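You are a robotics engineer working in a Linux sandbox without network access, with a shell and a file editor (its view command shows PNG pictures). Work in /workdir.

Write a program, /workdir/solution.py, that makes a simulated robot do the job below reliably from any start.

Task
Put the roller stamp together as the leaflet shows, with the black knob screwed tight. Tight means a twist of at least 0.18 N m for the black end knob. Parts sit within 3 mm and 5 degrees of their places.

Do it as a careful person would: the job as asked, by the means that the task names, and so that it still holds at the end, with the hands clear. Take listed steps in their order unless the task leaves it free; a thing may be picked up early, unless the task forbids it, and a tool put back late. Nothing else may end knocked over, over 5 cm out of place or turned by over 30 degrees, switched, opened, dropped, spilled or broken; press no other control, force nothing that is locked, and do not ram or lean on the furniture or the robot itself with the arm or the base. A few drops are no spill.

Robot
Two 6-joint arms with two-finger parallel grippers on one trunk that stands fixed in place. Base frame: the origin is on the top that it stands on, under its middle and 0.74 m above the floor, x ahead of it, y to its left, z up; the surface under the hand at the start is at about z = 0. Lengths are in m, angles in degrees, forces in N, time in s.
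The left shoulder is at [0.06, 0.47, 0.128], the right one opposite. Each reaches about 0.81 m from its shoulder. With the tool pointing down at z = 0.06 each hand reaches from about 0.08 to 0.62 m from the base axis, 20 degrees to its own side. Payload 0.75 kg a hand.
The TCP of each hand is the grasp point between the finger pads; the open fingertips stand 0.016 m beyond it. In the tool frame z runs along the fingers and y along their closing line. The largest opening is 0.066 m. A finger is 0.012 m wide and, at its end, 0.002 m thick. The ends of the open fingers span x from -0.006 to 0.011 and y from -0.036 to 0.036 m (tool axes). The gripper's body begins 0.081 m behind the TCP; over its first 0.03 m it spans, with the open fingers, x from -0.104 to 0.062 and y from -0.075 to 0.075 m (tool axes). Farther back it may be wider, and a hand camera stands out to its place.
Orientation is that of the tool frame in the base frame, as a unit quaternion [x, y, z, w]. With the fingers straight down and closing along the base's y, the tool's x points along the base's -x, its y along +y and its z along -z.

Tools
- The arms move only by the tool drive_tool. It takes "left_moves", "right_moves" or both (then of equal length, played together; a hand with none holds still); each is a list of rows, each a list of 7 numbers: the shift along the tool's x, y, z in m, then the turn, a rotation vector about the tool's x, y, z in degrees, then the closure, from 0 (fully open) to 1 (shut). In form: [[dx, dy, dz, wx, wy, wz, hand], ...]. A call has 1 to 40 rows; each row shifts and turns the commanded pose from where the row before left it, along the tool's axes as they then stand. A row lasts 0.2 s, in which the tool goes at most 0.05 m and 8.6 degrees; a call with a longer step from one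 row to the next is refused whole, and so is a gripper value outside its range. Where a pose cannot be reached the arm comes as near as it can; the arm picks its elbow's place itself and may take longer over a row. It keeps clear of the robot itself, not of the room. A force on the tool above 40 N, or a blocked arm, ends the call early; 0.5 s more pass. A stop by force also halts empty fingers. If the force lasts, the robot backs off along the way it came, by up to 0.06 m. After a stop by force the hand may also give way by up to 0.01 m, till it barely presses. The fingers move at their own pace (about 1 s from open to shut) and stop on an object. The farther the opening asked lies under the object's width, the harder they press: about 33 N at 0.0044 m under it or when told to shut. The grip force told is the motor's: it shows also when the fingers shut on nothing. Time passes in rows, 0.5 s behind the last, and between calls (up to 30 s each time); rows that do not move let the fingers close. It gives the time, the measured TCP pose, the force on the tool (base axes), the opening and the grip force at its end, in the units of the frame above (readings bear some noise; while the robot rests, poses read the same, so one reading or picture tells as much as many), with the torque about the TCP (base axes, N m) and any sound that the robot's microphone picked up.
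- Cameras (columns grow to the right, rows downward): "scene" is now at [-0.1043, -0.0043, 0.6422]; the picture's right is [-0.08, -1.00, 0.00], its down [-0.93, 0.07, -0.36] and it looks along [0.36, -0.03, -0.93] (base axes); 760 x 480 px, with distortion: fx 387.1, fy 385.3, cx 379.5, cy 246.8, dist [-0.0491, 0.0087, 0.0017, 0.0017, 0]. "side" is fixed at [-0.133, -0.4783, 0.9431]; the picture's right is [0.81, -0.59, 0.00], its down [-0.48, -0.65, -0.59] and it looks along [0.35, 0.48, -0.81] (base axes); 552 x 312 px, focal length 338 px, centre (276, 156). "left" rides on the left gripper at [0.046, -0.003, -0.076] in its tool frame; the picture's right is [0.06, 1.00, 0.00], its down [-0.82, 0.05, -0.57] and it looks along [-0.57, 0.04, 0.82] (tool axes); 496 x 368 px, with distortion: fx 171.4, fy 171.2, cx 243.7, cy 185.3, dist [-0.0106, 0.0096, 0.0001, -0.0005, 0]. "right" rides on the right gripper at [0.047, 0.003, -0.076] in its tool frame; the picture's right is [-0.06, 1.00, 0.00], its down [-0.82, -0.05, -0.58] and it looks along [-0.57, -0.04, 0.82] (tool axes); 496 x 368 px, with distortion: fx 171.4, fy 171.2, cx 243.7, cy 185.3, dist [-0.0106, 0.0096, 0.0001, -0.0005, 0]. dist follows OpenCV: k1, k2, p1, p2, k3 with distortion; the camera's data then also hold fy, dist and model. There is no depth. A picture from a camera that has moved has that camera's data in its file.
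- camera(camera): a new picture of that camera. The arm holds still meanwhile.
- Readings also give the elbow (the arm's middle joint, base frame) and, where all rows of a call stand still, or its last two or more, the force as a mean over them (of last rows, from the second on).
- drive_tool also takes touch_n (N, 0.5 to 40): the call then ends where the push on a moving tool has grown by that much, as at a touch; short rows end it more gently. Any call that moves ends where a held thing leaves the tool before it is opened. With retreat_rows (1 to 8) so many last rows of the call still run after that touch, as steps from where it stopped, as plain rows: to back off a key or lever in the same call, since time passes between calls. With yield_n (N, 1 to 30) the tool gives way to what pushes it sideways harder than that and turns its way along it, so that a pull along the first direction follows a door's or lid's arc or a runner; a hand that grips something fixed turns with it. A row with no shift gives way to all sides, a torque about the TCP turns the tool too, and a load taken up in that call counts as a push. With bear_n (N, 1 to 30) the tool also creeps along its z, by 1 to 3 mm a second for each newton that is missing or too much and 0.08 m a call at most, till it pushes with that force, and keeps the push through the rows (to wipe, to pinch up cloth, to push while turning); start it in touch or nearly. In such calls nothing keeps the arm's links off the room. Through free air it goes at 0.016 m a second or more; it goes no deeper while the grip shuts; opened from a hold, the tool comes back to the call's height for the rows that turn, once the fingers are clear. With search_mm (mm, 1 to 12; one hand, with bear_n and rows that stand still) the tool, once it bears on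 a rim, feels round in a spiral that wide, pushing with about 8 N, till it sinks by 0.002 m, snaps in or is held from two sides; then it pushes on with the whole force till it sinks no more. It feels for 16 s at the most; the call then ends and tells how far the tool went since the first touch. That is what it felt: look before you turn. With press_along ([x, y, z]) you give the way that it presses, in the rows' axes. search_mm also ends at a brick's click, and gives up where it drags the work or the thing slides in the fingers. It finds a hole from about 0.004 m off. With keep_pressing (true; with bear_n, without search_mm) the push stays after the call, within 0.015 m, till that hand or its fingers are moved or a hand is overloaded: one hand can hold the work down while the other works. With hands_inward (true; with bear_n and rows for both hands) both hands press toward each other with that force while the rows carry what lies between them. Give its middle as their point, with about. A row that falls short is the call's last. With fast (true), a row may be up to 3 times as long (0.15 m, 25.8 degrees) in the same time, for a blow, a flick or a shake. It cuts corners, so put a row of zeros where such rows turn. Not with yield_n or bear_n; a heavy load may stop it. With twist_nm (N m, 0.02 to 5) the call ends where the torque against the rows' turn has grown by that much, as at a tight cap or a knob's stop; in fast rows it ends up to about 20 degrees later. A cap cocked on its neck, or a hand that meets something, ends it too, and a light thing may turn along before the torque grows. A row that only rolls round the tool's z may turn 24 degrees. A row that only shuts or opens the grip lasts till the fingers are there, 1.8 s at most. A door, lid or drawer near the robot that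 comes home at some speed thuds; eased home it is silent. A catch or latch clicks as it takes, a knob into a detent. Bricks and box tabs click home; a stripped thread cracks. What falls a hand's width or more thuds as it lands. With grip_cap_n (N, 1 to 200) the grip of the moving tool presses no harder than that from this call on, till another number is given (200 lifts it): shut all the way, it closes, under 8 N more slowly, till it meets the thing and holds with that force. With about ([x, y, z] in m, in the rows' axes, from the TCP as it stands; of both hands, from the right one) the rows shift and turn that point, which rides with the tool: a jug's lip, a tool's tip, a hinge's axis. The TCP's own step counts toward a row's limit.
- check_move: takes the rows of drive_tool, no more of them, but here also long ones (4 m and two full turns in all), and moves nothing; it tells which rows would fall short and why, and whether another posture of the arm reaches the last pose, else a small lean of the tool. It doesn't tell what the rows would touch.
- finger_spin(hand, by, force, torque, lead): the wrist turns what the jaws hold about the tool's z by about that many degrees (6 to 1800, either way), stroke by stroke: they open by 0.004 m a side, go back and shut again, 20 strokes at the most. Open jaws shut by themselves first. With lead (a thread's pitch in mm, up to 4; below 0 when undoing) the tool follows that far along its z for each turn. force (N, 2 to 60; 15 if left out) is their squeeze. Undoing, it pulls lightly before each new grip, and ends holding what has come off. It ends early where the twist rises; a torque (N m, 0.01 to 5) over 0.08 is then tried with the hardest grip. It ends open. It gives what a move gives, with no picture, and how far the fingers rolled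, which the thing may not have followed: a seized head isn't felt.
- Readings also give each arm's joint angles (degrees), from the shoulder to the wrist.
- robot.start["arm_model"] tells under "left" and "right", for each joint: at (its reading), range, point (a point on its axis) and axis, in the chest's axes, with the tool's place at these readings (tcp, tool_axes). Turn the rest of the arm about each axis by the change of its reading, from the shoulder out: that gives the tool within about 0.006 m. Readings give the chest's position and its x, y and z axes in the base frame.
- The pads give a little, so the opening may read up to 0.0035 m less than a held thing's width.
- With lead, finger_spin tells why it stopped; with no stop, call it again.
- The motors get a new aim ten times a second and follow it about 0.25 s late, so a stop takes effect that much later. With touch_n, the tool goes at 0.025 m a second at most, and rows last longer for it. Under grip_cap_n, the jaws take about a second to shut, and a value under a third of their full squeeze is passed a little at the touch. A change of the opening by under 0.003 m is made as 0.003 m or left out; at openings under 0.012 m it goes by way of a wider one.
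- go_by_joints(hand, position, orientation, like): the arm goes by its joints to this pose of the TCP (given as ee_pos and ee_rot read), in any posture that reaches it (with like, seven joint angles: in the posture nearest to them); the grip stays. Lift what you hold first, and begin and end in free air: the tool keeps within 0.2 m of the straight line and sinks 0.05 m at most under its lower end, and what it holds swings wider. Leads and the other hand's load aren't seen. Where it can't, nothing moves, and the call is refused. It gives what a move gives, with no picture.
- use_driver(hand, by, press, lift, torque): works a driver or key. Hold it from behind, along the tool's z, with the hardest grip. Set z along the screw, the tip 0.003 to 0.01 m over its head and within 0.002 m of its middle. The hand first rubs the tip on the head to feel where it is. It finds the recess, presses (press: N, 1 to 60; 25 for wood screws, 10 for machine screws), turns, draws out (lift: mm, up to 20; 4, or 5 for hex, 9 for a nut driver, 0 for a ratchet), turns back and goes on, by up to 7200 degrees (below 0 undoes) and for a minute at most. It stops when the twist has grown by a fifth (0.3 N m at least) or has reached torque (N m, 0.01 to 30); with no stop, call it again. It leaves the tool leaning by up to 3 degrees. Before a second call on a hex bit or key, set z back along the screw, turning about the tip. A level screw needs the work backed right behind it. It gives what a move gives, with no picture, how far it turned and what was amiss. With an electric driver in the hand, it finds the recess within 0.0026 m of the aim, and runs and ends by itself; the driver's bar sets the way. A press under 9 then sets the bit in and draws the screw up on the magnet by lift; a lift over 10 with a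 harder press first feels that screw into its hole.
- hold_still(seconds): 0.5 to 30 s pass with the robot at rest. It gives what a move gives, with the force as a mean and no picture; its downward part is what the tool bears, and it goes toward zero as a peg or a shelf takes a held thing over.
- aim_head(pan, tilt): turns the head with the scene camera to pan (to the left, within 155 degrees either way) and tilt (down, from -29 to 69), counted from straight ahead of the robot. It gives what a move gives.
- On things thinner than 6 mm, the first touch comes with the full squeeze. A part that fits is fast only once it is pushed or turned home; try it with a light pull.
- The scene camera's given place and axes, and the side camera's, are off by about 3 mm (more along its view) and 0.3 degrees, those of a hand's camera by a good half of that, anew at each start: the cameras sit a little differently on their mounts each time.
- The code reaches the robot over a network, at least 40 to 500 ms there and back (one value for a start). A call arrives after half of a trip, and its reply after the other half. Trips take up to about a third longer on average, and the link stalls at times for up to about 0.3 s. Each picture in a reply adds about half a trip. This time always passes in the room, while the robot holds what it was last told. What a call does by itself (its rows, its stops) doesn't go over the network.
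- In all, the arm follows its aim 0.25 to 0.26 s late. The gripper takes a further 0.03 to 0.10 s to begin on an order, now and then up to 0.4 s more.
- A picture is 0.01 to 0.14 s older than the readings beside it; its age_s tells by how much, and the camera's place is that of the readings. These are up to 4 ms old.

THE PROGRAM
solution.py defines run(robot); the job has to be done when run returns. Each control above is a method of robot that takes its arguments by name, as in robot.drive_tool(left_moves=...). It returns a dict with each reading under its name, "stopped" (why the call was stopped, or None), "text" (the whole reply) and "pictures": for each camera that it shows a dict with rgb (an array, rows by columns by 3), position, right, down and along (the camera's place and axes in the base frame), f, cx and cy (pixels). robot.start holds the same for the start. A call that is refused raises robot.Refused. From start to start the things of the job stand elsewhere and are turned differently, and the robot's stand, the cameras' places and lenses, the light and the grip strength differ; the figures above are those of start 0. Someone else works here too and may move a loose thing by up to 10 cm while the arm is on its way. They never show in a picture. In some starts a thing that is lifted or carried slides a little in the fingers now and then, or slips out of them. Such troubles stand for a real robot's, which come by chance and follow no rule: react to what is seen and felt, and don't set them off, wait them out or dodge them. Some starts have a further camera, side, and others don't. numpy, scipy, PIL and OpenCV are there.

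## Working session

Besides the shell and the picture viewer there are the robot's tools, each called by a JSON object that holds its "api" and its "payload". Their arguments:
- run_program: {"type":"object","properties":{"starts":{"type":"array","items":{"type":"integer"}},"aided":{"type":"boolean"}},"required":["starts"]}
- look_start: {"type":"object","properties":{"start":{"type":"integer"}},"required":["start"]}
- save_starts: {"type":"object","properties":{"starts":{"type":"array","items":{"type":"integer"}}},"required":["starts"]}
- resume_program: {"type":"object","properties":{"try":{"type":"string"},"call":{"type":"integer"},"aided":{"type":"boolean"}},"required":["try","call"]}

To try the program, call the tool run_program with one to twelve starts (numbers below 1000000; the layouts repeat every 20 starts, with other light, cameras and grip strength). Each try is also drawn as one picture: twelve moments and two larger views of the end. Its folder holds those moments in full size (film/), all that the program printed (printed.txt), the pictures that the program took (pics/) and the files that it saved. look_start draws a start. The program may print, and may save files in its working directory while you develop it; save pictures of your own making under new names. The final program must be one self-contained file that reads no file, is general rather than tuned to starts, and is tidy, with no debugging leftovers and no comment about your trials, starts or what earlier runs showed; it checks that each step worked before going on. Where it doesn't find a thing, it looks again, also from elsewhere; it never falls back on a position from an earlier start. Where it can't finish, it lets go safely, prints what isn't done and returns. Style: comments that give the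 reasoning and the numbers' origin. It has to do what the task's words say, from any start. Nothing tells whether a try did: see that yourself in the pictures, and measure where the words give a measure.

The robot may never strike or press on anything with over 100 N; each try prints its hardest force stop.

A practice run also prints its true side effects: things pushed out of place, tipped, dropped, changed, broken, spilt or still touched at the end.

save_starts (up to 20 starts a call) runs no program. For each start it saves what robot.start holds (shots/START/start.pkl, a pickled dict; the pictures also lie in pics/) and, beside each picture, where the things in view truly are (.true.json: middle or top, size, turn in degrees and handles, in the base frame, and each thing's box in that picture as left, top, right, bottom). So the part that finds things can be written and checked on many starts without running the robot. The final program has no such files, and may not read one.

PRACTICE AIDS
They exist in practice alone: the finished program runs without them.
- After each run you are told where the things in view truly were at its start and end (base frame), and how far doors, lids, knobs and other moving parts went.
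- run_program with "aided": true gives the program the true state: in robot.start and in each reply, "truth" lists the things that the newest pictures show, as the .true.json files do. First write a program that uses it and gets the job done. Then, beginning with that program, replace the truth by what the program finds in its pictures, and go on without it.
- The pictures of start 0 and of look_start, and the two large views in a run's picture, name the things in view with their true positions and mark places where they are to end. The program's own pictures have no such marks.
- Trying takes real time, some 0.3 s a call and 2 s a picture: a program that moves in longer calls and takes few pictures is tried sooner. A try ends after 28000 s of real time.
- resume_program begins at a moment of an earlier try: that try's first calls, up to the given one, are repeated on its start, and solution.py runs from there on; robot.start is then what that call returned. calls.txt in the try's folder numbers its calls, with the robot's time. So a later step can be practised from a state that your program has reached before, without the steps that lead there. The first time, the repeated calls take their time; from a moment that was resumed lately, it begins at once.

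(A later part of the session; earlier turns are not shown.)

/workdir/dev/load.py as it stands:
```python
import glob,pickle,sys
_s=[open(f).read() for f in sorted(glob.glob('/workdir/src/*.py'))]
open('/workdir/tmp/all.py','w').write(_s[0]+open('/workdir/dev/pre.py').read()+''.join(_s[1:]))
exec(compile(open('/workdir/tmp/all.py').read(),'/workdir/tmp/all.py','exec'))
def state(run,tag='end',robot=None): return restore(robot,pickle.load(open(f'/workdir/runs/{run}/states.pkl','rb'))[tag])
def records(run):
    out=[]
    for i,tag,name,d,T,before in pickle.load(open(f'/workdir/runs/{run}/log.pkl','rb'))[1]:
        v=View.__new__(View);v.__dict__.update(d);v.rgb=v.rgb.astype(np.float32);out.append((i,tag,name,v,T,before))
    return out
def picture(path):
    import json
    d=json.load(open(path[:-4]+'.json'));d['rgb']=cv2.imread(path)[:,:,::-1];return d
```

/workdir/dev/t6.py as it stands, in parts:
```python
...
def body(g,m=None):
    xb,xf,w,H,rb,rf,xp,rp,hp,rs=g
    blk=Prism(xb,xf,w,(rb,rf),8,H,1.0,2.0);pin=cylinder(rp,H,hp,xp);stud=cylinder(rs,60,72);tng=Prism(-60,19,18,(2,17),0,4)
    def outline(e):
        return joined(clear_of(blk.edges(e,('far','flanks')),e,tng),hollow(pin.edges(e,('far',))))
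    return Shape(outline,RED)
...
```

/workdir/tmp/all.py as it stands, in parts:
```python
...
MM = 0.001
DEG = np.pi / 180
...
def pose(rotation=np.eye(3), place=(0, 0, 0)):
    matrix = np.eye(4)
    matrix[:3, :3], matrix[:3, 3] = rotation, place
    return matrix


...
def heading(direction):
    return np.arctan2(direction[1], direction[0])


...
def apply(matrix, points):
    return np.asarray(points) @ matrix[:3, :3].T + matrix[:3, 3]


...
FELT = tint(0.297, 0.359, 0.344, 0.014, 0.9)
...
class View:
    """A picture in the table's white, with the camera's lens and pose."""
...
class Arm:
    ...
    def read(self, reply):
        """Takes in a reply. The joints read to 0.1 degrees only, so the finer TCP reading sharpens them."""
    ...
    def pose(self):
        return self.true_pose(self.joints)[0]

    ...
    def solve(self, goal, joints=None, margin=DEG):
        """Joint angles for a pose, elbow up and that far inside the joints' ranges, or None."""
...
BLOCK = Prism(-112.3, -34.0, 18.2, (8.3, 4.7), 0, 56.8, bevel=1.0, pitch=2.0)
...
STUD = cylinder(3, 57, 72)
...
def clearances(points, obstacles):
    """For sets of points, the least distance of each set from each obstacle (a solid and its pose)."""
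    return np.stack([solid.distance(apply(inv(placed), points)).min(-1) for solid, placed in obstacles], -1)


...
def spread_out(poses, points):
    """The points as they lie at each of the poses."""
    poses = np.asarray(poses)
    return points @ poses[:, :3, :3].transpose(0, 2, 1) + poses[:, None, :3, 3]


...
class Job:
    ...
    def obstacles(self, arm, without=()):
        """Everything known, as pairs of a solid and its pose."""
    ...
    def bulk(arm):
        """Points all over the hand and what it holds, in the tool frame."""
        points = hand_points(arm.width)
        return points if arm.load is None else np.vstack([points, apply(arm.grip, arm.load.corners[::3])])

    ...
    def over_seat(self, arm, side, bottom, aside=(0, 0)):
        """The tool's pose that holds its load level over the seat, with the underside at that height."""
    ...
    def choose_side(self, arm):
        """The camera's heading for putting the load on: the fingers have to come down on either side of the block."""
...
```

{"api": "run_program", "payload": {"starts": [16,18,15,2,3,7], "aided": true}}

```text
start 16: the program ran to its end; ended at 858 s after 664 calls; force stops 0; side effects: none; picture: runs/031_start16/film.png
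truly, at the start (base frame, m): roller stamp body middle [0.27, 0.058, 0.036], turned 51.0 degrees; teal dot wheel middle [0.183, 0.258, 0.015], turned -18.0 degrees; white spacer middle [0.235, -0.181, 0.013], turned -163.0 degrees; yellow star wheel middle [0.271, 0.327, 0.015], turned 145.0 degrees; white spacer middle [0.164, -0.263, 0.012], turned -27.0 degrees; pink heart wheel middle [0.196, 0.342, 0.015], turned 82.0 degrees; side plate middle [0.337, -0.194, 0.014], turned -144.0 degrees; black end knob middle [0.272, -0.093, 0.012], turned -25.0 degrees; wheel board middle [0.268, 0.317, 0.005], turned -94.0 degrees; spacer board middle [0.238, -0.192, 0.009], turned -112.0 degrees
truly, at the end (base frame, m): roller stamp body middle [0.214, 0.031, 0.036], turned -100.0 degrees; teal dot wheel middle [0.206, -0.017, 0.01], turned 140.0 degrees; white spacer middle [0.206, -0.017, 0.02], turned -143.0 degrees; yellow star wheel middle [0.206, -0.017, 0.03], turned -115.0 degrees; white spacer middle [0.206, -0.017, 0.04], turned -16.0 degrees; pink heart wheel middle [0.206, -0.016, 0.05], turned 42.0 degrees; side plate middle [0.211, 0.012, 0.059], turned -99.0 degrees; black end knob middle [0.206, -0.017, 0.07], turned 55.0 degrees; wheel board middle [0.268, 0.317, 0.005], turned -94.0 degrees; spacer board middle [0.242, -0.192, 0.009], turned -112.0 degrees
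, 6.0, -0.1] [202.31 -18.92  83.45]
  [163] knob knob score 0.60 n 86 at [202.66 -21.17  73.45] tilt 0.0 | err [-2.34 -1.17  1.45] true tilt 1 | moved [ 0.41 -1.02 -0.    0.01  0.02 -0.02]
   stroke 119 None [-0.04, 0.13, 0.08] [3.6, 10.0, 0.0] [200.61 -19.86  86.91]
  [164] knob knob score 0.63 n 86 at [204.07 -20.78  73.21] tilt 0.1 | err [-1.93 -0.78  2.21] true tilt 1 | moved [ 3.42 -0.3   0.09  0.1   0.07 -0.02]
   stroke 119 None [-0.01, 0.05, 0.09] [-0.9, -2.8, 0.2] [206.31 -18.86  84.82]
  [165] knob knob score 0.62 n 86 at [204.99 -20.22  72.95] tilt 0.1 | err [-3.01 -1.22  1.95] true tilt 1 | moved [-1.35 -1.34  0.07 -0.01 -0.09 -0.01]
   stroke 119 None [0.0, 0.16, 0.07] [2.3, 8.1, -0.4] [202.91 -19.42  85.91]
  [166] knob knob score 0.63 n 86 at [203.85 -20.93  72.7 ] tilt 0.2 | err [-2.15 -0.93  1.7 ] true tilt 1 | moved [ 0.93 -0.74  0.08  0.16  0.04  0.01]
   stroke 120 None [0.17, 0.17, 0.13] [3.3, 9.0, 0.0] [203.5  -20.15  85.37]
  [167] knob knob score 0.64 n 86 at [203.32 -20.76  72.25] tilt 0.0 | err [-2.68 -0.76  2.25] true tilt 1 | moved [-0.22 -1.23 -0.12  0.02  0.03 -0.02]
   stroke 120 None [0.03, 0.0, 0.15] [-2.2, -5.9, 0.6] [205.57 -19.25  83.94]
  [168] knob knob score 0.60 n 86 at [204.29 -20.12  71.64] tilt 0.1 | err [-2.71 -1.12  1.64] true tilt 1 | moved [-1.23 -1.62 -0.28  0.09 -0.03 -0.  ]
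   stroke 36 stopped in row 4 (right hand): the torque grew by the amount asked; the commanded pose is now the measured one [-0.3, 0.04, -0.26] [0.9, 5.0, 3.2] [206.44 -20.15  83.68]
   tight: friction 0.07 [0.   0.   0.2  0.18 0.24 0.29 0.24 0.19 0.23 0.2  0.17 0.14 0.16 0.11 0.07 0.07 0.09 0.27 0.29 0.34] [0.03, 0.04, -0.27] 0.0238
  [169] body body score 0.60 n 73 at [205.83 -17.39   0.25] tilt 0.0 | err [-0.01 -2.1   0.25] true tilt 0 yaw err 0.6 | moved [-4.31  3.04  0.35  0.03 -0.01  0.85] | [2.   0.39 0.92 0.2  0.18 1.15]
  [170] body body score 0.60 n 73 at [205.65 -17.36   0.24] tilt 0.0 | err [-0.19 -2.07  0.24] true tilt 0 yaw err 0.5 | moved [-0.18  0.03 -0.01  0.    0.   -0.1 ] | [1.56 0.38 0.91 0.2  0.18 0.9 ]
  [171] seated side plate score 0.35 n 138 at [209.57  10.66  59.5 ] tilt 0.2 | err [-1.43 -1.34  0.5 ] true tilt 0 yaw err -0.4 | moved [-0.78 -0.18 -0.25  0.17  0.19  0.19]
  [172] seated knob score 0.68 n 86 at [204.19 -16.68  71.64] tilt 0.4 | err [-1.81  0.32  1.64] true tilt 0 | moved [-1.42  0.69  1.4   0.34  0.26 -0.04]
Done: the stamp is together, and the knob took 0.30 N m.
#### mark end call 664 time 858.0

start 18: the program ran to its end; ended at 1074 s after 726 calls; force stops 0; side effects: none; picture: runs/031_start18/film.png
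truly, at the start (base frame, m): roller stamp body middle [0.246, -0.038, 0.036], turned -99.0 degrees; teal dot wheel middle [0.239, 0.334, 0.015], turned 41.0 degrees; white spacer middle [0.212, -0.248, 0.013], turned -176.0 degrees; yellow star wheel middle [0.372, 0.316, 0.012], turned 45.0 degrees; white spacer middle [0.364, -0.326, 0.004], turned 7.0 degrees; pink heart wheel middle [0.33, 0.213, 0.015], turned -130.0 degrees; side plate middle [0.284, -0.194, 0.01], turned 49.0 degrees; black end knob middle [0.201, -0.299, 0.017], turned -102.0 degrees; spacer board middle [0.237, -0.286, 0.009], turned -100.0 degrees; wheel board middle [0.261, 0.26, 0.005], turned -99.0 degrees
truly, at the end (base frame, m): roller stamp body middle [0.216, 0.027, 0.036], turned -101.0 degrees; teal dot wheel middle [0.207, -0.021, 0.01], turned 103.0 degrees; white spacer middle [0.207, -0.021, 0.02], turned -152.0 degrees; yellow star wheel middle [0.207, -0.021, 0.03], turned 112.0 degrees; white spacer middle [0.207, -0.02, 0.04], turned 66.0 degrees; pink heart wheel middle [0.207, -0.021, 0.05], turned 14.0 degrees; side plate middle [0.197, -0.23, 0.012], turned -180.0 degrees; black end knob middle [0.201, -0.3, 0.017], turned -102.0 degrees; spacer board middle [0.238, -0.287, 0.009], turned -100.0 degrees; wheel board middle [0.259, 0.266, 0.005], turned -99.0 degrees
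219.51 -231.92   11.81] tilt 0.7 | err [-1.49  2.08 -0.19] true tilt 0 yaw err -0.2 | moved [-0.09  0.01  0.27  0.39  0.11 -0.09] | 0.61
  [187] approach side plate score 0.60 n 559 at [ 219.67 -232.23   11.63] tilt 0.6 | err [-1.33  1.77 -0.37] true tilt 0 yaw err -0.2 | moved [ 0.16 -0.31 -0.18  0.21  0.25  0.02] | 0.58
   closed: width 31.0 force 28.1
  [188] held  score 0.50 n 195 at [ 3.   -0.18 15.52] tilt 179.4 | moved [ 0.   -0.18  0.22 -0.6   0.1   0.37]
#### mark put side plate 33 call 685 time 1005.2
Mishap: the right hand finds no room near [0.19 0.09 0.1 ].
  [189] held  score 0.49 n 175 at [ 2.91 -0.09 15.23] tilt 178.9 | moved [-0.09  0.09 -0.29  0.03  0.86 -0.27]
   find body 1.17 (array([208.03, -20.19]), np.float64(-102.00000000000003))
   find side plate [(0.89, [197.0, -227.0])]
   find knob [(0.89, [206.0, -302.0]), (0.41, [23.0, -367.0]), (0.4, [93.0, -365.0])]
#### mark step 34 call 697 time 1026.1
   find side plate [(0.95, [198.0, -229.0])]
  [190] first side plate score 0.56 n 138 at [ 196.72 -227.44   11.16] tilt 1.2 | err [-0.28  1.56 -0.84] true tilt 0 yaw err -0.0
  [191] second side plate score 0.60 n 276 at [ 196.24 -228.21   11.28] tilt 0.8 | err [-0.76  0.79 -0.72] true tilt 0 yaw err 0.0
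  [192] neighbour knob score 0.74 n 93 at [ 199.53 -297.14   18.02] tilt 1.4 | err [-1.47  2.86  1.02] true tilt 0
   grip: cost 1.59 tilt 1 open 0.044800000000000006 in hand 0
   grip: cost 1.51 tilt 1 open 0.044800000000000006 in hand 0
  [193] approach side plate score 0.60 n 451 at [ 196.79 -228.11   11.14] tilt 0.5 | err [-0.21  0.89 -0.86] true tilt 0 yaw err -0.2 | moved [ 0.55  0.1  -0.14  0.27  0.22 -0.18] | 0.61
  [194] approach side plate score 0.61 n 508 at [ 196.94 -228.12   11.29] tilt 0.4 | err [-0.06  0.88 -0.71] true tilt 0 yaw err -0.2 | moved [ 0.15 -0.    0.15  0.04  0.1  -0.06] | 0.58
  [195] approach side plate score 0.58 n 565 at [ 197.03 -227.85   11.15] tilt 0.7 | err [ 0.03  1.15 -0.85] true tilt 0 yaw err -0.2 | moved [ 0.09  0.27 -0.13 -0.1  -0.24  0.  ] | 0.55
   closed: width 31.0 force 28.0
  [196] held  score 0.49 n 195 at [ 2.35  0.08 14.55] tilt 179.8 | moved [-0.65  0.08 -0.75  0.2   0.1   0.04]
#### mark put side plate 35 call 716 time 1059.7
Mishap: the right hand finds no room near [0.19 0.09 0.1 ].
  [197] held  score 0.46 n 175 at [ 2.5   0.05 14.51] tilt 179.5 | moved [ 0.16 -0.03 -0.04  0.16  0.2   0.09]
Not done: still to go on, in this order: side plate, knob.
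#### mark end call 726 time 1074.2

start 15: the program ran to its end; ended at 989 s after 704 calls; force stops 0; side effects: none; picture: runs/031_start15/film.png
truly, at the start (base frame, m): roller stamp body middle [0.236, 0.054, 0.036], turned 51.0 degrees; teal dot wheel middle [0.282, 0.215, 0.015], turned 77.0 degrees; white spacer middle [0.132, -0.156, 0.013], turned -121.0 degrees; yellow star wheel middle [0.183, 0.381, 0.015], turned -79.0 degrees; white spacer middle [0.196, -0.203, 0.013], turned -140.0 degrees; pink heart wheel middle [0.136, 0.284, 0.015], turned -21.0 degrees; side plate middle [0.313, -0.174, 0.016], turned -12.0 degrees; black end knob middle [0.203, -0.11, 0.017], turned 64.0 degrees; roller stamp leaflet middle [0.472, -0.087, 0.133], turned -90.0 degrees; spacer board middle [0.231, -0.15, 0.009], turned -60.0 degrees; wheel board middle [0.222, 0.308, 0.005], turned -96.0 degrees
truly, at the end (base frame, m): roller stamp body middle [0.2, 0.044, 0.036], turned -100.0 degrees; teal dot wheel middle [0.191, -0.004, 0.01], turned 52.0 degrees; white spacer middle [0.192, -0.004, 0.04], turned -71.0 degrees; yellow star wheel middle [0.191, -0.004, 0.03], turned -137.0 degrees; white spacer middle [0.192, -0.003, 0.02], turned -130.0 degrees; pink heart wheel middle [0.191, -0.004, 0.05], turned -165.0 degrees; side plate middle [0.201, -0.199, 0.012], turned 151.0 degrees; black end knob middle [0.207, -0.105, 0.017], turned 67.0 degrees; wheel board middle [0.222, 0.308, 0.005], turned -96.0 degrees; spacer board middle [0.237, -0.143, 0.009], turned -58.0 degrees; roller stamp leaflet middle [0.472, -0.087, 0.133], turned -90.0 degrees
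 502 at [ 225.02 -185.45   12.18] tilt 0.2 | err [ 3.02 -1.45  0.18] true tilt 0 yaw err -0.3 | moved [ 0.12 -0.05  0.31  0.02 -0.24 -0.  ] | 0.5
  [184] approach side plate score 0.50 n 565 at [ 225.12 -185.35   12.3 ] tilt 0.4 | err [ 3.12 -1.35  0.3 ] true tilt 0 yaw err -0.4 | moved [ 0.1   0.1   0.12 -0.16 -0.11 -0.07] | 0.42
   closed: width 30.8 force 32.9
  [185] held  score 0.39 n 195 at [ 3.16 -0.07 14.47] tilt 179.5 | moved [ 0.16 -0.07 -0.83  0.22  0.47 -0.03]
#### mark put side plate 32 call 667 time 925.8
Mishap: the right hand finds no room near [0.18 0.11 0.1 ].
  [186] held  score 0.39 n 195 at [ 3.14 -0.06 14.51] tilt 179.2 | moved [-0.02  0.01  0.03  0.51 -0.25 -0.08]
   find body 1.17 (array([194.53,  -6.69]), np.float64(-102.00000000000003))
   find side plate [(0.9, [222.0, -190.0])]
   find knob [(0.74, [215.0, -110.0]), (0.44, [143.0, 542.0]), (0.41, [99.0, 367.0])]
#### mark step 33 call 679 time 943.4
   find side plate [(0.97, [224.0, -188.0])]
  [187] first side plate score 0.61 n 136 at [ 223.59 -186.07   10.99] tilt 0.8 | err [ 2.59 -1.07 -1.01] true tilt 0 yaw err -0.2
  [188] second side plate score 0.59 n 265 at [ 223.05 -186.31   11.25] tilt 0.4 | err [ 2.05 -1.31 -0.75] true tilt 0 yaw err -0.3
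  [189] neighbour knob score 0.45 n 56 at [ 213.64 -106.62   18.94] tilt 56.3 | err [ 6.64 -1.62  1.94] true tilt 0
   grip: cost 1.49 tilt 0 open 0.044800000000000006 in hand 0
   grip: cost 1.57 tilt 0 open 0.044800000000000006 in hand 0
  [190] approach side plate score 0.56 n 460 at [ 222.72 -186.46   11.26] tilt 0.2 | err [ 1.72 -1.46 -0.74] true tilt 0 yaw err -0.4 | moved [-0.33 -0.15  0.    0.31 -0.25 -0.08] | 0.59
  [191] approach side plate score 0.52 n 519 at [ 223.54 -186.02   11.98] tilt 0.5 | err [ 2.54 -1.02 -0.02] true tilt 0 yaw err -0.4 | moved [ 0.83  0.44  0.72  0.35  0.13 -0.08] | 0.47
  [192] approach side plate score 0.48 n 585 at [ 223.65 -186.16   12.2 ] tilt 0.4 | err [ 2.65 -1.16  0.2 ] true tilt 0 yaw err -0.5 | moved [ 0.11 -0.15  0.22 -0.23 -0.57 -0.08] | 0.41
   closed: width 30.8 force 33.0
  [193] held  score 0.36 n 175 at [ 3.38 -0.12 13.57] tilt 178.8 | moved [ 0.38 -0.12 -0.73 -0.62  1.04  0.05]
#### mark put side plate 34 call 694 time 972.5
Mishap: the right hand finds no room near [0.18 0.11 0.1 ].
  [194] held  score 0.44 n 175 at [ 3.44 -0.11 13.64] tilt 178.8 | moved [0.06 0.01 0.07 0.88 0.12 0.08]
Not done: still to go on, in this order: side plate, knob.
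#### mark end call 704 time 989.0

start 2: the program ran to its end; ended at 1026 s after 737 calls; force stops 0; side effects: none; picture: runs/031_start2/film.png
truly, at the start (base frame, m): roller stamp body middle [0.186, 0.035, 0.036], turned 102.0 degrees; teal dot wheel middle [0.219, 0.206, 0.014], turned 115.0 degrees; white spacer middle [0.242, -0.281, 0.013], turned 21.0 degrees; yellow star wheel middle [0.293, 0.232, 0.015], turned -171.0 degrees; white spacer middle [0.118, -0.271, 0.013], turned 134.0 degrees; pink heart wheel middle [0.185, 0.336, 0.015], turned -17.0 degrees; side plate middle [0.193, -0.141, 0.012], turned -144.0 degrees; black end knob middle [0.154, -0.226, 0.017], turned 83.0 degrees; wheel board middle [0.216, 0.302, 0.005], turned -78.0 degrees; spacer board middle [0.205, -0.193, 0.009], turned -97.0 degrees; roller stamp leaflet middle [0.462, 0.043, 0.133], turned -91.0 degrees
truly, at the end (base frame, m): roller stamp body middle [0.221, 0.03, 0.036], turned -99.0 degrees; teal dot wheel middle [0.213, -0.017, 0.01], turned 91.0 degrees; white spacer middle [0.212, -0.017, 0.02], turned 63.0 degrees; yellow star wheel middle [0.213, -0.017, 0.03], turned -83.0 degrees; white spacer middle [0.213, -0.017, 0.04], turned -15.0 degrees; pink heart wheel middle [0.213, -0.017, 0.05], turned -63.0 degrees; side plate middle [0.183, -0.165, 0.012], turned -64.0 degrees; black end knob middle [0.151, -0.227, 0.017], turned 85.0 degrees; wheel board middle [0.216, 0.302, 0.005], turned -78.0 degrees; spacer board middle [0.202, -0.193, 0.009], turned -96.0 degrees
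proach side plate score 0.61 n 545 at [ 205.86 -195.28   11.41] tilt 0.4 | err [ 0.86 -3.28 -0.59] true tilt 0 yaw err 0.0 | moved [-0.02 -0.32  0.16  0.16 -0.17 -0.03] | 0.61
   closed: width 31.0 force 22.7
  [193] held  score 0.54 n 175 at [ 3.25 -0.04 15.85] tilt 179.7 | moved [ 0.25 -0.04 -0.15 -0.15  0.24 -0.12]
#### mark put side plate 34 call 700 time 972.4
Mishap: the right hand finds no room near [0.19 0.09 0.1 ].
  [194] held  score 0.56 n 175 at [ 3.52 -0.07 15.62] tilt 179.9 | moved [ 0.27 -0.02 -0.23  0.08 -0.24  0.15]
   find body 1.16 (array([220.23, -18.17]), np.float64(-96.0))
   find side plate [(0.95, [183.0, -166.0])]
   find knob [(0.84, [156.0, -232.0]), (0.4, [23.0, -367.0]), (0.4, [99.0, 367.0])]
#### mark step 35 call 712 time 988.8
   find side plate [(0.97, [183.0, -169.0])]
  [195] first side plate score 0.69 n 138 at [ 184.1  -168.47   11.44] tilt 0.8 | err [ 1.1  -1.47 -0.56] true tilt 0 yaw err -0.9
  [196] second side plate score 0.63 n 313 at [ 183.24 -168.76   10.89] tilt 0.6 | err [ 0.24 -1.76 -1.11] true tilt 0 yaw err -0.8
  [197] neighbour knob score 0.23 n 148 at [ 152.77 -232.33   11.12] tilt 5.2 | err [ 1.77 -5.33 -5.88] true tilt 0
   grip: cost 1.63 tilt 1 open 0.044800000000000006 in hand 0
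   grip: cost 1.63 tilt 1 open 0.044800000000000006 in hand 0
  [198] approach side plate score 0.63 n 488 at [ 183.47 -168.5    10.89] tilt 0.9 | err [ 0.47 -1.5  -1.11] true tilt 0 yaw err -0.9 | moved [ 0.23  0.27 -0.   -0.26 -0.36 -0.06] | 0.61
  [199] approach side plate score 0.57 n 525 at [ 183.27 -168.22   10.64] tilt 0.9 | err [ 0.27 -1.22 -1.36] true tilt 0 yaw err -0.9 | moved [-0.19  0.27 -0.24 -0.16 -0.06  0.02] | 0.52
  [200] approach side plate score 0.54 n 525 at [ 183.29 -168.27   11.63] tilt 1.2 | err [ 0.29 -1.27 -0.37] true tilt 0 yaw err -1.0 | moved [ 0.01 -0.05  0.98 -0.95  0.32 -0.1 ] | 0.49
   closed: width 31.0 force 22.7
  [201] held  score 0.39 n 195 at [ 4.44 -0.24 14.1 ] tilt 179.2 | moved [ 1.44 -0.24 -1.2  -0.25 -0.76  0.02]
#### mark put side plate 36 call 730 time 1013.5
Mishap: the right hand finds no room near [0.19 0.09 0.1 ].
  [202] held  score 0.03 n 195 at [ 5.92 -0.27 14.23] tilt 177.5 | moved [ 1.48 -0.04  0.13  0.01 -1.72  0.04]
While clearing the right hand: the right hand was stopped: stopped in row 1 (right hand): the held thing left the tool; the commanded pose is now the measured one.
Not done: still to go on, in this order: side plate, knob.
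#### mark end call 737 time 1025.6

start 3: the program ran to its end; ended at 48 s after 26 calls; force stops 0; side effects: none; picture: runs/031_start3/film.png
truly, at the start (base frame, m): roller stamp body middle [0.163, -0.046, 0.036], turned -125.0 degrees; teal dot wheel middle [0.24, 0.143, 0.015], turned -173.0 degrees; white spacer middle [0.21, -0.21, 0.013], turned -147.0 degrees; yellow star wheel middle [0.165, 0.263, 0.015], turned 140.0 degrees; white spacer middle [0.268, -0.371, 0.013], turned -12.0 degrees; pink heart wheel middle [0.139, 0.178, 0.015], turned 113.0 degrees; side plate middle [0.116, -0.27, 0.01], turned -51.0 degrees; black end knob middle [0.214, -0.309, 0.017], turned 75.0 degrees; spacer board middle [0.214, -0.286, 0.009], turned -86.0 degrees; wheel board middle [0.224, 0.194, 0.005], turned -88.0 degrees
truly, at the end (base frame, m): roller stamp body middle [0.163, -0.046, 0.036], turned -125.0 degrees; teal dot wheel middle [0.24, 0.143, 0.015], turned -173.0 degrees; white spacer middle [0.21, -0.21, 0.013], turned -147.0 degrees; yellow star wheel middle [0.165, 0.263, 0.015], turned 140.0 degrees; white spacer middle [0.268, -0.371, 0.013], turned -12.0 degrees; pink heart wheel middle [0.139, 0.178, 0.015], turned 113.0 degrees; side plate middle [0.116, -0.27, 0.01], turned -51.0 degrees; black end knob middle [0.214, -0.309, 0.017], turned 75.0 degrees; spacer board middle [0.214, -0.286, 0.009], turned -86.0 degrees; wheel board middle [0.224, 0.194, 0.005], turned -88.0 degrees
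   find body 0.91 (array([137.23, -83.54]), np.float64(-126.0))
   find teal wheel [(0.93, [245.0, 143.0])]
   find first spacer [(1.56, [210.0, -208.0]), (1.29, [267.0, -368.0])]
   find yellow wheel [(0.97, [170.0, 263.0])]
   find second spacer [(1.56, [210.0, -208.0]), (1.29, [267.0, -368.0])]
   find pink wheel [(0.95, [143.0, 178.0])]
   find side plate [(0.91, [116.0, -266.0])]
   find knob [(0.84, [218.0, -310.0]), (0.51, [21.0, -367.0]), (0.45, [95.0, -365.0])]
   board 0 0 0.23 116 [ -7.26 -10.19  -3.1   -1.36   0.33   6.39]
   board 1 0 0.21 122 [-0.07  0.96  0.19 -0.12 -0.88 -0.07]
   board 2 0 0.15 124 [ 0.71  0.77  0.35 -0.05 -0.9  -0.13]
   board 3 0 0.13 94 [-0.39  0.46  0.01 -0.29 -0.39  0.24]
   board 4 0 0.17 104 [-0.25  0.55  0.33 -0.5  -0.51  0.09]
   board 5 0 0.18 96 [ 1.01  1.12  1.21  0.08 -0.99 -0.01]
   board 6 0 0.0 0 [0. 0. 0. 0. 0. 0.]
   board 7 0 0.17 60 [ 1.84  0.83 -0.87 -0.19 -0.49  0.2 ]
   board 8 0 0.2 118 [ 2.23  0.36 -1.22 -0.53 -0.34  0.3 ]
calibrated left 3 0.079 [ 0.    0.12 -0.7  -1.64  1.51 -5.71] [ 0.    0.04  0.14  0.07  0.05 -0.  ]
Can't begin: the left hand's camera doesn't see the boards well enough.
Not done: still to go on, in this order: teal wheel, first spacer, yellow wheel, second spacer, pink wheel, side plate, knob.
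#### mark end call 26 time 48.1

start 7: the program ran to its end; ended at 1003 s after 751 calls; force stops 0; side effects: none; picture: runs/031_start7/film.png
truly, at the start (base frame, m): roller stamp body middle [0.215, 0.048, 0.036], turned -26.0 degrees; teal dot wheel middle [0.335, 0.2, 0.015], turned -87.0 degrees; white spacer middle [0.219, -0.334, 0.013], turned 38.0 degrees; yellow star wheel middle [0.189, 0.164, 0.015], turned 87.0 degrees; white spacer middle [0.281, -0.194, 0.013], turned 136.0 degrees; pink heart wheel middle [0.167, 0.316, 0.015], turned -176.0 degrees; side plate middle [0.341, -0.246, 0.019], turned -92.0 degrees; black end knob middle [0.269, -0.29, 0.017], turned 158.0 degrees; wheel board middle [0.257, 0.256, 0.005], turned -82.0 degrees; spacer board middle [0.274, -0.262, 0.009], turned -98.0 degrees
truly, at the end (base frame, m): roller stamp body middle [0.221, 0.027, 0.036], turned -100.0 degrees; teal dot wheel middle [0.212, -0.021, 0.01], turned 9.0 degrees; white spacer middle [0.212, -0.021, 0.04], turned 122.0 degrees; yellow star wheel middle [0.212, -0.021, 0.03], turned 116.0 degrees; white spacer middle [0.212, -0.021, 0.02], turned 154.0 degrees; pink heart wheel middle [0.212, -0.021, 0.05], turned 110.0 degrees; side plate middle [0.229, -0.229, 0.012], turned 59.0 degrees; black end knob middle [0.272, -0.277, 0.017], turned 157.0 degrees; spacer board middle [0.277, -0.249, 0.009], turned -99.0 degrees; wheel board middle [0.257, 0.256, 0.005], turned -82.0 degrees
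 n 525 at [ 229.51 -224.16   11.65] tilt 1.9 | err [ 1.51  2.84 -0.35] true tilt 0 yaw err -0.0 | moved [ 0.16  0.19  0.46 -0.39 -0.33 -0.01] | 0.55
  [193] approach side plate score 0.54 n 525 at [ 229.7  -224.08   11.61] tilt 1.9 | err [ 1.7   2.92 -0.39] true tilt 0 yaw err -0.1 | moved [ 0.19  0.09 -0.04  0.21 -0.1  -0.05] | 0.51
   closed: width 30.7 force 32.8
  [194] held  score 0.51 n 175 at [ 3.51 -0.09 14.76] tilt 178.5 | moved [ 0.51 -0.09 -0.54  1.51  0.18  0.08]
#### mark put side plate 34 call 712 time 940.6
Mishap: the right hand finds no room near [0.19 0.09 0.1 ].
  [195] held  score 0.48 n 175 at [ 3.74 -0.07 14.69] tilt 178.3 | moved [ 0.22  0.03 -0.07  0.21 -0.22 -0.03]
   find body 1.12 (array([208.03, -20.19]), np.float64(-102.00000000000003))
   find side plate [(0.92, [224.0, -224.0])]
   find knob [(0.86, [275.0, -277.0]), (0.5, [17.0, 368.0]), (0.44, [27.0, -365.0])]
#### mark step 35 call 724 time 957.1
   find side plate [(0.97, [230.0, -226.0])]
  [196] first side plate score 0.54 n 136 at [ 228.23 -225.37   11.08] tilt 0.5 | err [ 2.23  2.63 -0.92] true tilt 0 yaw err 1.0
  [197] second side plate score 0.56 n 267 at [ 228.09 -225.44   11.19] tilt 0.5 | err [ 2.09  2.56 -0.81] true tilt 0 yaw err 1.0
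  [198] neighbour knob score 0.43 n 93 at [ 272.69 -273.62   17.29] tilt 1.7 | err [0.69 3.38 0.29] true tilt 0
   grip: cost 1.60 tilt 0 open 0.044800000000000006 in hand 0
   grip: cost 1.60 tilt 0 open 0.044800000000000006 in hand 0
  [199] approach side plate score 0.55 n 442 at [ 227.94 -225.24   11.18] tilt 0.2 | err [ 1.94  2.76 -0.82] true tilt 0 yaw err 1.0 | moved [-0.15  0.2  -0.02  0.19  0.24 -0.05] | 0.54
  [200] approach side plate score 0.54 n 481 at [ 227.85 -225.37   11.27] tilt 0.2 | err [ 1.85  2.63 -0.73] true tilt 0 yaw err 0.8 | moved [-0.09 -0.13  0.09 -0.14  0.03 -0.11] | 0.51
  [201] approach side plate score 0.51 n 525 at [ 227.87 -225.38   11.32] tilt 0.4 | err [ 1.87  2.62 -0.68] true tilt 0 yaw err 0.9 | moved [ 0.01 -0.01  0.05 -0.02 -0.24  0.02] | 0.5
   closed: width 30.7 force 32.6
  [202] held  score 0.44 n 175 at [ 1.71 -0.02 15.32] tilt 179.4 | moved [-1.29 -0.02 -0.68  0.59  0.24  0.1 ]
#### mark put side plate 36 call 741 time 988.4
Mishap: the right hand finds no room near [0.19 0.09 0.1 ].
  [203] held  score 0.41 n 175 at [ 1.91 -0.03 14.83] tilt 179.1 | moved [ 0.19 -0.01 -0.49 -0.42  0.61  0.06]
Not done: still to go on, in this order: side plate, knob.
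#### mark end call 751 time 1002.5
```

```bash
cd /workdir; for s in 16 18 15 2 7; do echo "== $s"; grep -nE "Mishap|Looking|Done|Not done|SOUND|felt|tight|calibrated" runs/031_start$s/printed.txt | cut -c1-170 | uniq -c -f1 | head -20; done
cat > tmp/c2.py <<'EOF'
exec(open('/workdir/dev/load.py').read())
for run_ in ('031_start18','031_start15','031_start2','031_start7','031_start16'):
    S=pickle.load(open(f'/workdir/runs/{run_}/states.pkl','rb'))
    tag=[t for t in S if t.startswith('put side')][0]
    job=state(run_,tag);arm=job.right
    print(run_,tag,job.body.pose[:3,3]/MM,heading(job.body.pose[:3,0])/DEG)
    if run_.endswith('18'): print(arm.limits/DEG)
    for side in (0,np.pi):
        tool=job.over_seat(arm,side,STUD.top+10*MM)
        ahead, beside, _ = (tool[:3, :3] * [[1], [1], [0]]).T
        middle = apply(job.body.pose, BLOCK.middle) * [1, 1, 0] + Z * tool[2, 3]
        tools = [pose(tool[:3, :3], middle - 33 * MM * ahead + way * 40 * MM * beside) for way in (1, -1)]
        for t in [tool]+tools:
            q=arm.solve(t,margin=-30*DEG);print('  ',round(side/DEG),t[:3,3]/MM,None if q is None else q/DEG, clearances(spread_out([t], job.bulk(arm)), job.obstacles(arm)).min()/MM)
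    print('  side',job.choose_side(arm)/DEG)
EOF
python tmp/c2.py
```

```text
== 16
      1 24:calibrated left 9 0.052 [-0.52 -0.33 -0.06  1.86 -1.3  -5.4 ] [ 0.   -0.59 -0.07  0.41 -0.09  0.  ]
      1 40:calibrated right 9 0.037 [-0.78 -0.03 -0.13  0.66  1.87  0.15] [-0.    0.27 -0.12 -0.33  0.13 -0.  ]
      1 289:   felt [-1.2  3.7 73.4  0.4 -0.1] [0.7, 3.8, 12.4]
      1 342:   tight: friction 0.07 [0.   0.   0.2  0.18 0.24 0.29 0.24 0.19 0.23 0.2  0.17 0.14 0.16 0.11 0.07 0.07 0.09 0.27 0.29 0.34] [0.03, 0.04, -0.27] 0.0238
      1 347:Done: the stamp is together, and the knob took 0.30 N m.
== 18
      1 24:calibrated left 9 0.066 [ 1.14 -0.4   0.12 -3.4  -1.01  2.47] [ 0.   -0.46  0.22 -0.25 -0.06  0.  ]
      1 40:calibrated right 8 0.045 [-0.9   0.02 -0.51  2.1   1.04  0.67] [-0.    0.12 -0.64 -0.28 -0.56 -0.  ]
      1 156:Mishap: the second spacer is no longer where it was.
     12 233:Mishap: the right hand finds no room near [0.19 0.09 0.1 ].
      1 433:Not done: still to go on, in this order: side plate, knob.
== 15
      1 24:calibrated left 10 0.043 [-0.05  0.23 -0.3  -1.06  2.04 -2.81] [ 0.    0.49  0.11 -0.11 -0.25  0.  ]
      1 40:calibrated right 10 0.051 [ 0.15  0.32 -0.42 -2.39  0.02 -0.88] [ 0.   -0.51 -0.45 -0.57 -0.52  0.  ]
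      1 228:Mishap: the right hand finds no room near [0.17 0.11 0.1 ].
      2 246:Mishap: the right hand finds no room near [0.18 0.11 0.1 ].
      1 282:Mishap: the right hand finds no room near [0.18 0.1  0.1 ].
      4 300:Mishap: the right hand finds no room near [0.18 0.11 0.1 ].
      1 356:Mishap: the right hand was stopped: stopped in row 3 (right hand): the held thing left the tool; the commanded pose is now the measured one.
      4 373:Mishap: the right hand finds no room near [0.18 0.11 0.1 ].
      1 429:Not done: still to go on, in this order: side plate, knob.
== 2
      1 24:calibrated left 10 0.026 [-1.84 -0.31 -0.08  4.13  1.76 -2.82] [-0.   -0.54  0.05  0.03  0.07 -0.  ]
      1 40:calibrated right 10 0.042 [-0.03 -0.17  0.1  -0.91  0.12 -0.1 ] [-0.    0.41 -0.11 -0.28 -0.3   0.  ]
     13 219:Mishap: the right hand finds no room near [0.19 0.09 0.1 ].
      1 438:Not done: still to go on, in this order: side plate, knob.
== 7
      1 24:calibrated left 7 0.031 [-0.1   0.39 -0.64 -1.41  2.5  -2.27] [-0.   -0.31 -0.03 -0.05  0.08  0.  ]
      1 38:calibrated right 5 0.023 [-0.11 -0.25 -0.23  1.62 -0.66 -4.28] [ 0.   -0.48  0.21 -0.1   0.04 -0.  ]
     13 219:Mishap: the right hand finds no room near [0.19 0.09 0.1 ].
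      1 437:Not done: still to go on, in this order: side plate, knob.
031_start18 put side plate 13 [210.91 -18.31  -0.29] -100.00953245779506
[[-175. -104.    2. -175.    6. -175.]
 [ 175.   70.  178.  175.  126.  175.]]
   0 [216.45  12.65  98.61] [72.71 32.78 67.16 -1.51 79.62 -9.17] 16.044277450437008
   0 [189.84  93.08  98.61] [77.71 56.91 22.69 -1.48 99.92 -3.96] 25.875687207516396
   0 [268.66  79.41  98.61] None 25.844298482916454
   180 [215.28   7.09  98.61] [ 73.12  31.23  69.8   -2.72  78.06 171.45] 15.996512478639067
   180 [257.39  14.38  98.61] [ 68.96  36.08  61.43  -2.7   81.54 167.25] 23.585606912076145
   180 [178.57  28.05  98.61] [ 77.75  33.55  65.83  -2.73  79.76 176.07] 23.472328408066875
  side 0.0
031_start15 put side plate 12 [190.51  -2.21  -0.33] -98.79042543264565
   0 [195.37  30.02  99.03] [74.88 34.64 62.73  1.91 82.6  -4.85] 16.044277450437
   0 [167.48 109.04  99.03] None 25.81030469917216
   0 [246.45  96.26  99.03] None 25.967588151844215
   180 [194.39  22.1   99.03] [ 74.39  32.4   66.63   2.87  80.37 174.52] 15.996512478639046
   180 [235.9   31.11  99.03] [ 70.33  37.45  57.77   2.88  84.19 170.48] 23.089860551582586
   180 [156.93  43.89  99.03] [ 79.    35.36  61.46   2.84  82.53 179.14] 21.725991463320355
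  side 0.0
031_start2 put side plate 12 [213.03 -20.12  -0.17] -98.6281732201938
   0 [217.61  10.71  99.49] [71.99 33.28 66.2   0.57 81.6  -9.14] 15.996512478639067
   0 [189.5   90.9   99.49] [ 77.1   57.93  20.69   0.65 102.51  -4.14] 25.83446064040607
   0 [268.56  78.72  99.49] None 25.922206068020476
   180 [217.04   5.59  99.49] [ 71.6   30.74  70.53   1.28  77.89 170.34] 16.044277450437026
   180 [258.51  13.5   99.49] [ 67.54  35.68  62.05   1.34  81.46 166.29] 23.182353785355286
   180 [179.44  25.68  99.49] [ 76.36  32.69  67.21   1.19  79.22 175.13] 23.519514255702457
  side 0.0
031_start7 put side plate 12 [211.09 -19.89  -0.5 ] -99.04417338008584
   0 [215.65  11.04  97.76] [72.6  32.32 68.02 -2.68 80.83 -3.74] 15.996512478639046
   0 [188.47  91.4   97.76] [ 77.58  55.26  25.88  -2.66 100.08   0.89] 25.69424396230068
   0 [267.4   78.44  97.76] None 25.1705384484514
   180 [215.49   5.69  97.76] [ 71.6   30.93  70.39  -0.56  79.46 174.87] 16.044277450437
   180 [256.7   13.31  97.76] [ 67.56  35.81  61.95  -0.56  83.09 170.9 ] 22.893419903262096
   180 [177.77  26.27  97.76] [ 76.36  32.97  66.9   -0.58  80.83 179.66] 23.80199204436369
  side 0.0
031_start16 put side plate 14 [211.47 -23.51  -0.45] -98.41640178274496
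   0 [215.77   5.54  97.56] [ 71.94  25.83  79.34   1.21  65.51 -11.06] 16.044277450437015
   0 [187.5   87.12  97.56] [77.54 42.06 51.3   0.32 77.19 -4.98] 24.106273028657483
   0 [266.61  75.23  97.56] [ 69.31  45.93  44.21   1.43  80.64 -13.23] 24.30548913256748
   180 [215.51   4.06  97.56] [ 73.22  37.16  60.06  -2.23  88.92 170.9 ] 15.996512478639083
   180 [256.84  10.6   97.56] [ 69.29  42.55  50.41  -2.76  93.06 166.85] 23.40420181121157
   180 [177.73  22.49  97.56] [ 77.69  39.15  56.53  -1.62  90.56 175.31] 23.533843850401404
  side 0.0
```

```bash
cd /workdir; ls runs/031_start3/pics | head -30; cat dev/mont.py; grep -h "^   board" runs/03*/printed.txt runs/029*/printed.txt runs/028*/printed.txt runs/024*/printed.txt | awk '{print $4}' | sort -n | awk '{a[NR]=$1} END{for(i=1;i<=20;i++) printf "%s ", a[int(i*NR/20)]; print ""}'; for r in runs/024* runs/028* runs/029* runs/031*; do echo $r $(grep -h "^   board" $r/printed.txt | awk '{printf "%s ", $4}'); done
```

```text
000_left.json
000_left.png
000_right.json
000_right.png
000_scene.json
000_scene.png
000_side.json
000_side.png
004_scene.json
004_scene.png
006_left.json
006_left.png
009_left.json
009_left.png
011_left.json
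011_left.png
014_left.json
014_left.png
016_left.json
016_left.png
019_left.json
019_left.png
022_left.json
022_left.png
025_left.json
025_left.png
027_left.json
027_left.png
import sys, cv2, numpy as np
def mont(files, out, cols=3, scale=1.0, crop=None):
    ims=[]
    for f in files:
        im=cv2.imread(f) if isinstance(f,str) else f
        if crop: im=im[crop[1]:crop[3],crop[0]:crop[2]]
        im=cv2.resize(im,None,fx=scale,fy=scale,interpolation=cv2.INTER_CUBIC if scale>1 else cv2.INTER_AREA)
        if isinstance(f,str): cv2.putText(im,f.split('/')[-1][:-4],(3,12),0,0.4,(255,0,255),1)
        ims.append(im)
    h=max(i.shape[0] for i in ims); w=max(i.shape[1] for i in ims)
    rows=(len(ims)+cols-1)//cols
    M=np.zeros((rows*h,cols*w,3),np.uint8)
    for k,i in enumerate(ims): M[k//cols*h:k//cols*h+i.shape[0],k%cols*w:k%cols*w+i.shape[1]]=i
    cv2.imwrite(out,M)
if __name__=='__main__':
    import argparse
    ap=argparse.ArgumentParser(); ap.add_argument('files',nargs='+'); ap.add_argument('-o',default='/workdir/tmp/a.png'); ap.add_argument('-c',type=int,default=3); ap.add_argument('-s',type=float,default=1); ap.add_argument('--crop',type=int,nargs=4)
    a=ap.parse_args(); mont(a.files,a.o,a.c,a.s,a.crop)
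0.0 0.0 0.0 0.0 0.0 0.0 0.16 0.2 0.23 0.26 0.3 0.33 0.35 0.37 0.39 0.43 0.45 0.48 0.51 0.66 
runs/024_start0 0.33 0.51 0.41 0.48 0.0 0.44 0.0 0.5 0.0 0.0 0.3 0.47 0.38 0.36 0.0 0.4 0.37 0.34 0.0 0.37 0.0 0.4 0.31 0.26 0.38 0.02 0.48 0.35 0.0 0.28
runs/024_start17 0.48 0.39 0.32 0.36 0.0 0.4 0.0 0.35 0.0 0.0 0.34 0.3 0.12 0.4 0.0 0.29 0.23 0.25 0.0 0.26 0.0 0.31 0.0 0.14 0.23 0.0 0.15 0.06 0.0 0.21
runs/024_start4 0.38 0.42 0.34 0.33 0.0 0.36 0.0 0.34 0.0 0.0 0.26 0.26 0.24 0.35 0.0 0.38 0.32 0.33 0.0 0.34 0.0 0.35 0.0 0.23 0.33 0.0 0.21 0.21 0.0 0.23
runs/028_start5 0.24 0.41 0.41 0.35 0.0 0.46 0.0 0.37 0.0 0.0 0.46 0.21 0.3 0.44 0.0 0.51 0.49 0.51 0.0 0.58 0.0 0.57 0.0 0.51 0.5 0.0 0.18 0.44 0.0 0.54
runs/028_start6 0.42 0.45 0.37 0.46 0.0 0.46 0.0 0.38 0.0 0.0 0.48 0.34 0.44 0.34 0.0 0.46 0.38 0.41 0.0 0.43 0.0 0.49 0.0 0.36 0.34 0.0 0.25 0.35 0.0 0.34
runs/029_start11 0.55 0.53 0.51 0.55 0.0 0.56 0.0 0.46 0.0 0.0 0.43 0.53 0.28 0.49 0.0 0.27 0.23 0.26 0.0 0.28 0.0 0.26 0.0 0.17 0.37 0.0 0.23 0.2 0.0 0.22
runs/029_start14 0.5 0.56 0.45 0.45 0.0 0.48 0.0 0.52 0.17 0.0 0.46 0.66 0.3 0.52 0.0 0.21 0.47 0.42 0.0 0.49 0.0 0.43 0.0 0.39 0.45 0.0 0.36 0.21 0.0 0.39
runs/029_start16 0.45 0.37 0.44 0.35 0.0 0.38 0.0 0.35 0.0 0.0 0.33 0.09 0.43 0.31 0.0 0.49 0.5 0.5 0.0 0.54 0.0 0.5 0.0 0.45 0.45 0.16 0.13 0.51 0.0 0.38
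runs/029_start19 0.3 0.26 0.25 0.2 0.0 0.31 0.0 0.29 0.0 0.0 0.22 0.31 0.24 0.26 0.0 0.24 0.19 0.19 0.0 0.21 0.0 0.28 0.03 0.14 0.25 0.01 0.2 0.17 0.0 0.18
runs/031_start15 0.51 0.38 0.43 0.33 0.0 0.47 0.0 0.41 0.0 0.0 0.35 0.24 0.37 0.32 0.37 0.35 0.29 0.26 0.0 0.33 0.0 0.32 0.0 0.19 0.3 0.26 0.12 0.28 0.0 0.25
runs/031_start16 0.45 0.38 0.41 0.36 0.0 0.38 0.0 0.36 0.0 0.0 0.33 0.11 0.42 0.29 0.02 0.5 0.5 0.49 0.0 0.54 0.0 0.48 0.01 0.42 0.45 0.16 0.16 0.5 0.0 0.41
runs/031_start18 0.35 0.32 0.32 0.25 0.0 0.4 0.0 0.27 0.0 0.0 0.29 0.33 0.17 0.32 0.0 0.54 0.45 0.47 0.0 0.43 0.0 0.53 0.0 0.36 0.44 0.0 0.35 0.31 0.0 0.33
runs/031_start2 0.48 0.45 0.51 0.42 0.0 0.55 0.0 0.43 0.0 0.0 0.37 0.31 0.32 0.34 0.0 0.5 0.5 0.47 0.0 0.5 0.0 0.46 0.0 0.41 0.43 0.0 0.27 0.35 0.0 0.37
runs/031_start3 0.23 0.21 0.15 0.13 0.17 0.18 0.0 0.17 0.2
runs/031_start7 0.3 0.26 0.24 0.23 0.0 0.27 0.0 0.18 0.0 0.0 0.23 0.13 0.16 0.2 0.0 0.2 0.17 0.18 0.19 0.23 0.0 0.1 0.21 0.0 0.11 0.23 0.0 0.17
```

```bash
cd /workdir; python dev/mont.py runs/031_start3/pics/0{06,11,14,19}_left.png runs/031_start7/pics/006_left.png runs/031_start2/pics/006_left.png -c 3 -o tmp/a.png; cat > tmp/c3.py <<'EOF'
exec(open('/workdir/dev/load.py').read())
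import glob
for r in sorted(glob.glob('/workdir/runs/02[489]_*')+glob.glob('/workdir/runs/031_*')):
    for side in ('left','right'):
        fs=sorted(glob.glob(f'{r}/pics/*_{side}.png'))
        if len(fs)<3: continue
        p=picture(fs[1]);v=View(p)
        raw=p['rgb'].astype(float)
        white=np.median((raw/np.maximum(v.rgb,1e-3)).reshape(-1,3),0)
        rgb=cv2.blur(v.rgb,(5,5))
        m=(rgb.max(-1)<0.62)&(rgb.max(-1)>0.2)&((rgb[...,1]-rgb[...,0])/rgb.sum(-1)>0.02)&(rgb[...,0]/rgb.sum(-1)>0.24)
        c=np.median(rgb[m],0)
        print(r[-12:],side,'white',white.round(0),'felt',c.round(3),(c/c.sum()).round(3).tolist(),'FELT %.2f'%np.mean(FELT(v.rgb[m])),'noise %.3f'%np.std((v.rgb-rgb)[m]),m.sum())
EOF
python tmp/c3.py
```

```text
s/024_start0 left white [194. 192. 185.] felt [0.45 0.54 0.52] [0.29600000381469727, 0.36000001430511475, 0.3440000116825104] FELT 0.98 noise 0.010 20542
s/024_start0 right white [200. 200. 190.] felt [0.45 0.55 0.52] [0.29600000381469727, 0.35899999737739563, 0.3449999988079071] FELT 0.95 noise 0.022 17300
/024_start17 left white [170. 165. 155.] felt [0.44 0.54 0.51] [0.29600000381469727, 0.36000001430511475, 0.3449999988079071] FELT 0.94 noise 0.017 20870
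/024_start17 right white [150. 144. 134.] felt [0.45 0.54 0.52] [0.296999990940094, 0.35899999737739563, 0.3440000116825104] FELT 0.90 noise 0.021 17936
s/024_start4 left white [196. 189. 176.] felt [0.42 0.51 0.49] [0.2980000078678131, 0.35899999737739563, 0.3440000116825104] FELT 0.95 noise 0.015 17723
s/024_start4 right white [194. 177. 165.] felt [0.45 0.54 0.52] [0.2980000078678131, 0.3580000102519989, 0.34299999475479126] FELT 0.92 noise 0.020 14455
s/028_start5 left white [155. 150. 137.] felt [0.48 0.58 0.55] [0.29600000381469727, 0.35899999737739563, 0.3449999988079071] FELT 0.97 noise 0.011 21543
s/028_start5 right white [143. 145. 135.] felt [0.43 0.52 0.5 ] [0.29499998688697815, 0.3610000014305115, 0.3440000116825104] FELT 0.97 noise 0.016 18743
s/028_start6 left white [131. 129. 126.] felt [0.42 0.51 0.49] [0.2939999997615814, 0.36000001430511475, 0.34599998593330383] FELT 0.91 noise 0.022 18064
s/028_start6 right white [179. 177. 176.] felt [0.45 0.54 0.52] [0.29600000381469727, 0.3580000102519989, 0.3449999988079071] FELT 0.97 noise 0.013 20421
/029_start11 left white [189. 190. 181.] felt [0.45 0.55 0.53] [0.29499998688697815, 0.35899999737739563, 0.34599998593330383] FELT 0.95 noise 0.014 18905
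/029_start11 right white [186. 183. 175.] felt [0.45 0.54 0.52] [0.29600000381469727, 0.36000001430511475, 0.3440000116825104] FELT 0.93 noise 0.019 17746
/029_start14 left white [176. 172. 166.] felt [0.45 0.54 0.52] [0.296999990940094, 0.35899999737739563, 0.3440000116825104] FELT 0.96 noise 0.019 15681
/029_start14 right white [190. 192. 184.] felt [0.44 0.54 0.52] [0.29499998688697815, 0.36000001430511475, 0.3449999988079071] FELT 0.97 noise 0.016 21217
/029_start16 left white [151. 150. 143.] felt [0.45 0.55 0.52] [0.29499998688697815, 0.35899999737739563, 0.3449999988079071] FELT 0.95 noise 0.015 15579
/029_start16 right white [218. 204. 190.] felt [0.43 0.52 0.5 ] [0.2980000078678131, 0.35899999737739563, 0.3440000116825104] FELT 0.97 noise 0.023 19376
/029_start19 left white [196. 190. 184.] felt [0.45 0.55 0.52] [0.29600000381469727, 0.35899999737739563, 0.3449999988079071] FELT 0.95 noise 0.013 18652
/029_start19 right white [189. 178. 161.] felt [0.44 0.53 0.51] [0.2980000078678131, 0.35899999737739563, 0.34299999475479126] FELT 0.92 noise 0.019 19861
/031_start15 left white [204. 193. 183.] felt [0.46 0.56 0.54] [0.2980000078678131, 0.3580000102519989, 0.3440000116825104] FELT 0.93 noise 0.018 18391
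/031_start15 right white [201. 204. 200.] felt [0.43 0.53 0.5 ] [0.29600000381469727, 0.35899999737739563, 0.3449999988079071] FELT 0.94 noise 0.016 18784
/031_start16 left white [151. 150. 143.] felt [0.45 0.55 0.52] [0.29499998688697815, 0.35899999737739563, 0.3449999988079071] FELT 0.95 noise 0.015 15685
/031_start16 right white [218. 204. 190.] felt [0.43 0.52 0.5 ] [0.2980000078678131, 0.35899999737739563, 0.3440000116825104] FELT 0.97 noise 0.023 19252
/031_start18 left white [184. 179. 170.] felt [0.45 0.54 0.52] [0.29600000381469727, 0.35899999737739563, 0.34599998593330383] FELT 0.96 noise 0.012 20811
/031_start18 right white [173. 166. 158.] felt [0.44 0.53 0.51] [0.29499998688697815, 0.35899999737739563, 0.34599998593330383] FELT 0.95 noise 0.019 17644
s/031_start2 left white [173. 171. 159.] felt [0.44 0.54 0.51] [0.296999990940094, 0.35899999737739563, 0.3440000116825104] FELT 0.92 noise 0.020 16084
s/031_start2 right white [211. 206. 191.] felt [0.42 0.51 0.49] [0.296999990940094, 0.35899999737739563, 0.3440000116825104] FELT 0.96 noise 0.018 17860
s/031_start3 left white [217. 207. 181.] felt [0.43 0.52 0.5 ] [0.2980000078678131, 0.35899999737739563, 0.34299999475479126] FELT 0.94 noise 0.014 17376
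s/031_start7 left white [154. 152. 136.] felt [0.44 0.53 0.51] [0.29499998688697815, 0.36000001430511475, 0.3440000116825104] FELT 0.96 noise 0.012 18830
s/031_start7 right white [181. 180. 166.] felt [0.42 0.51 0.49] [0.2980000078678131, 0.35899999737739563, 0.3440000116825104] FELT 0.94 noise 0.015 15990
```

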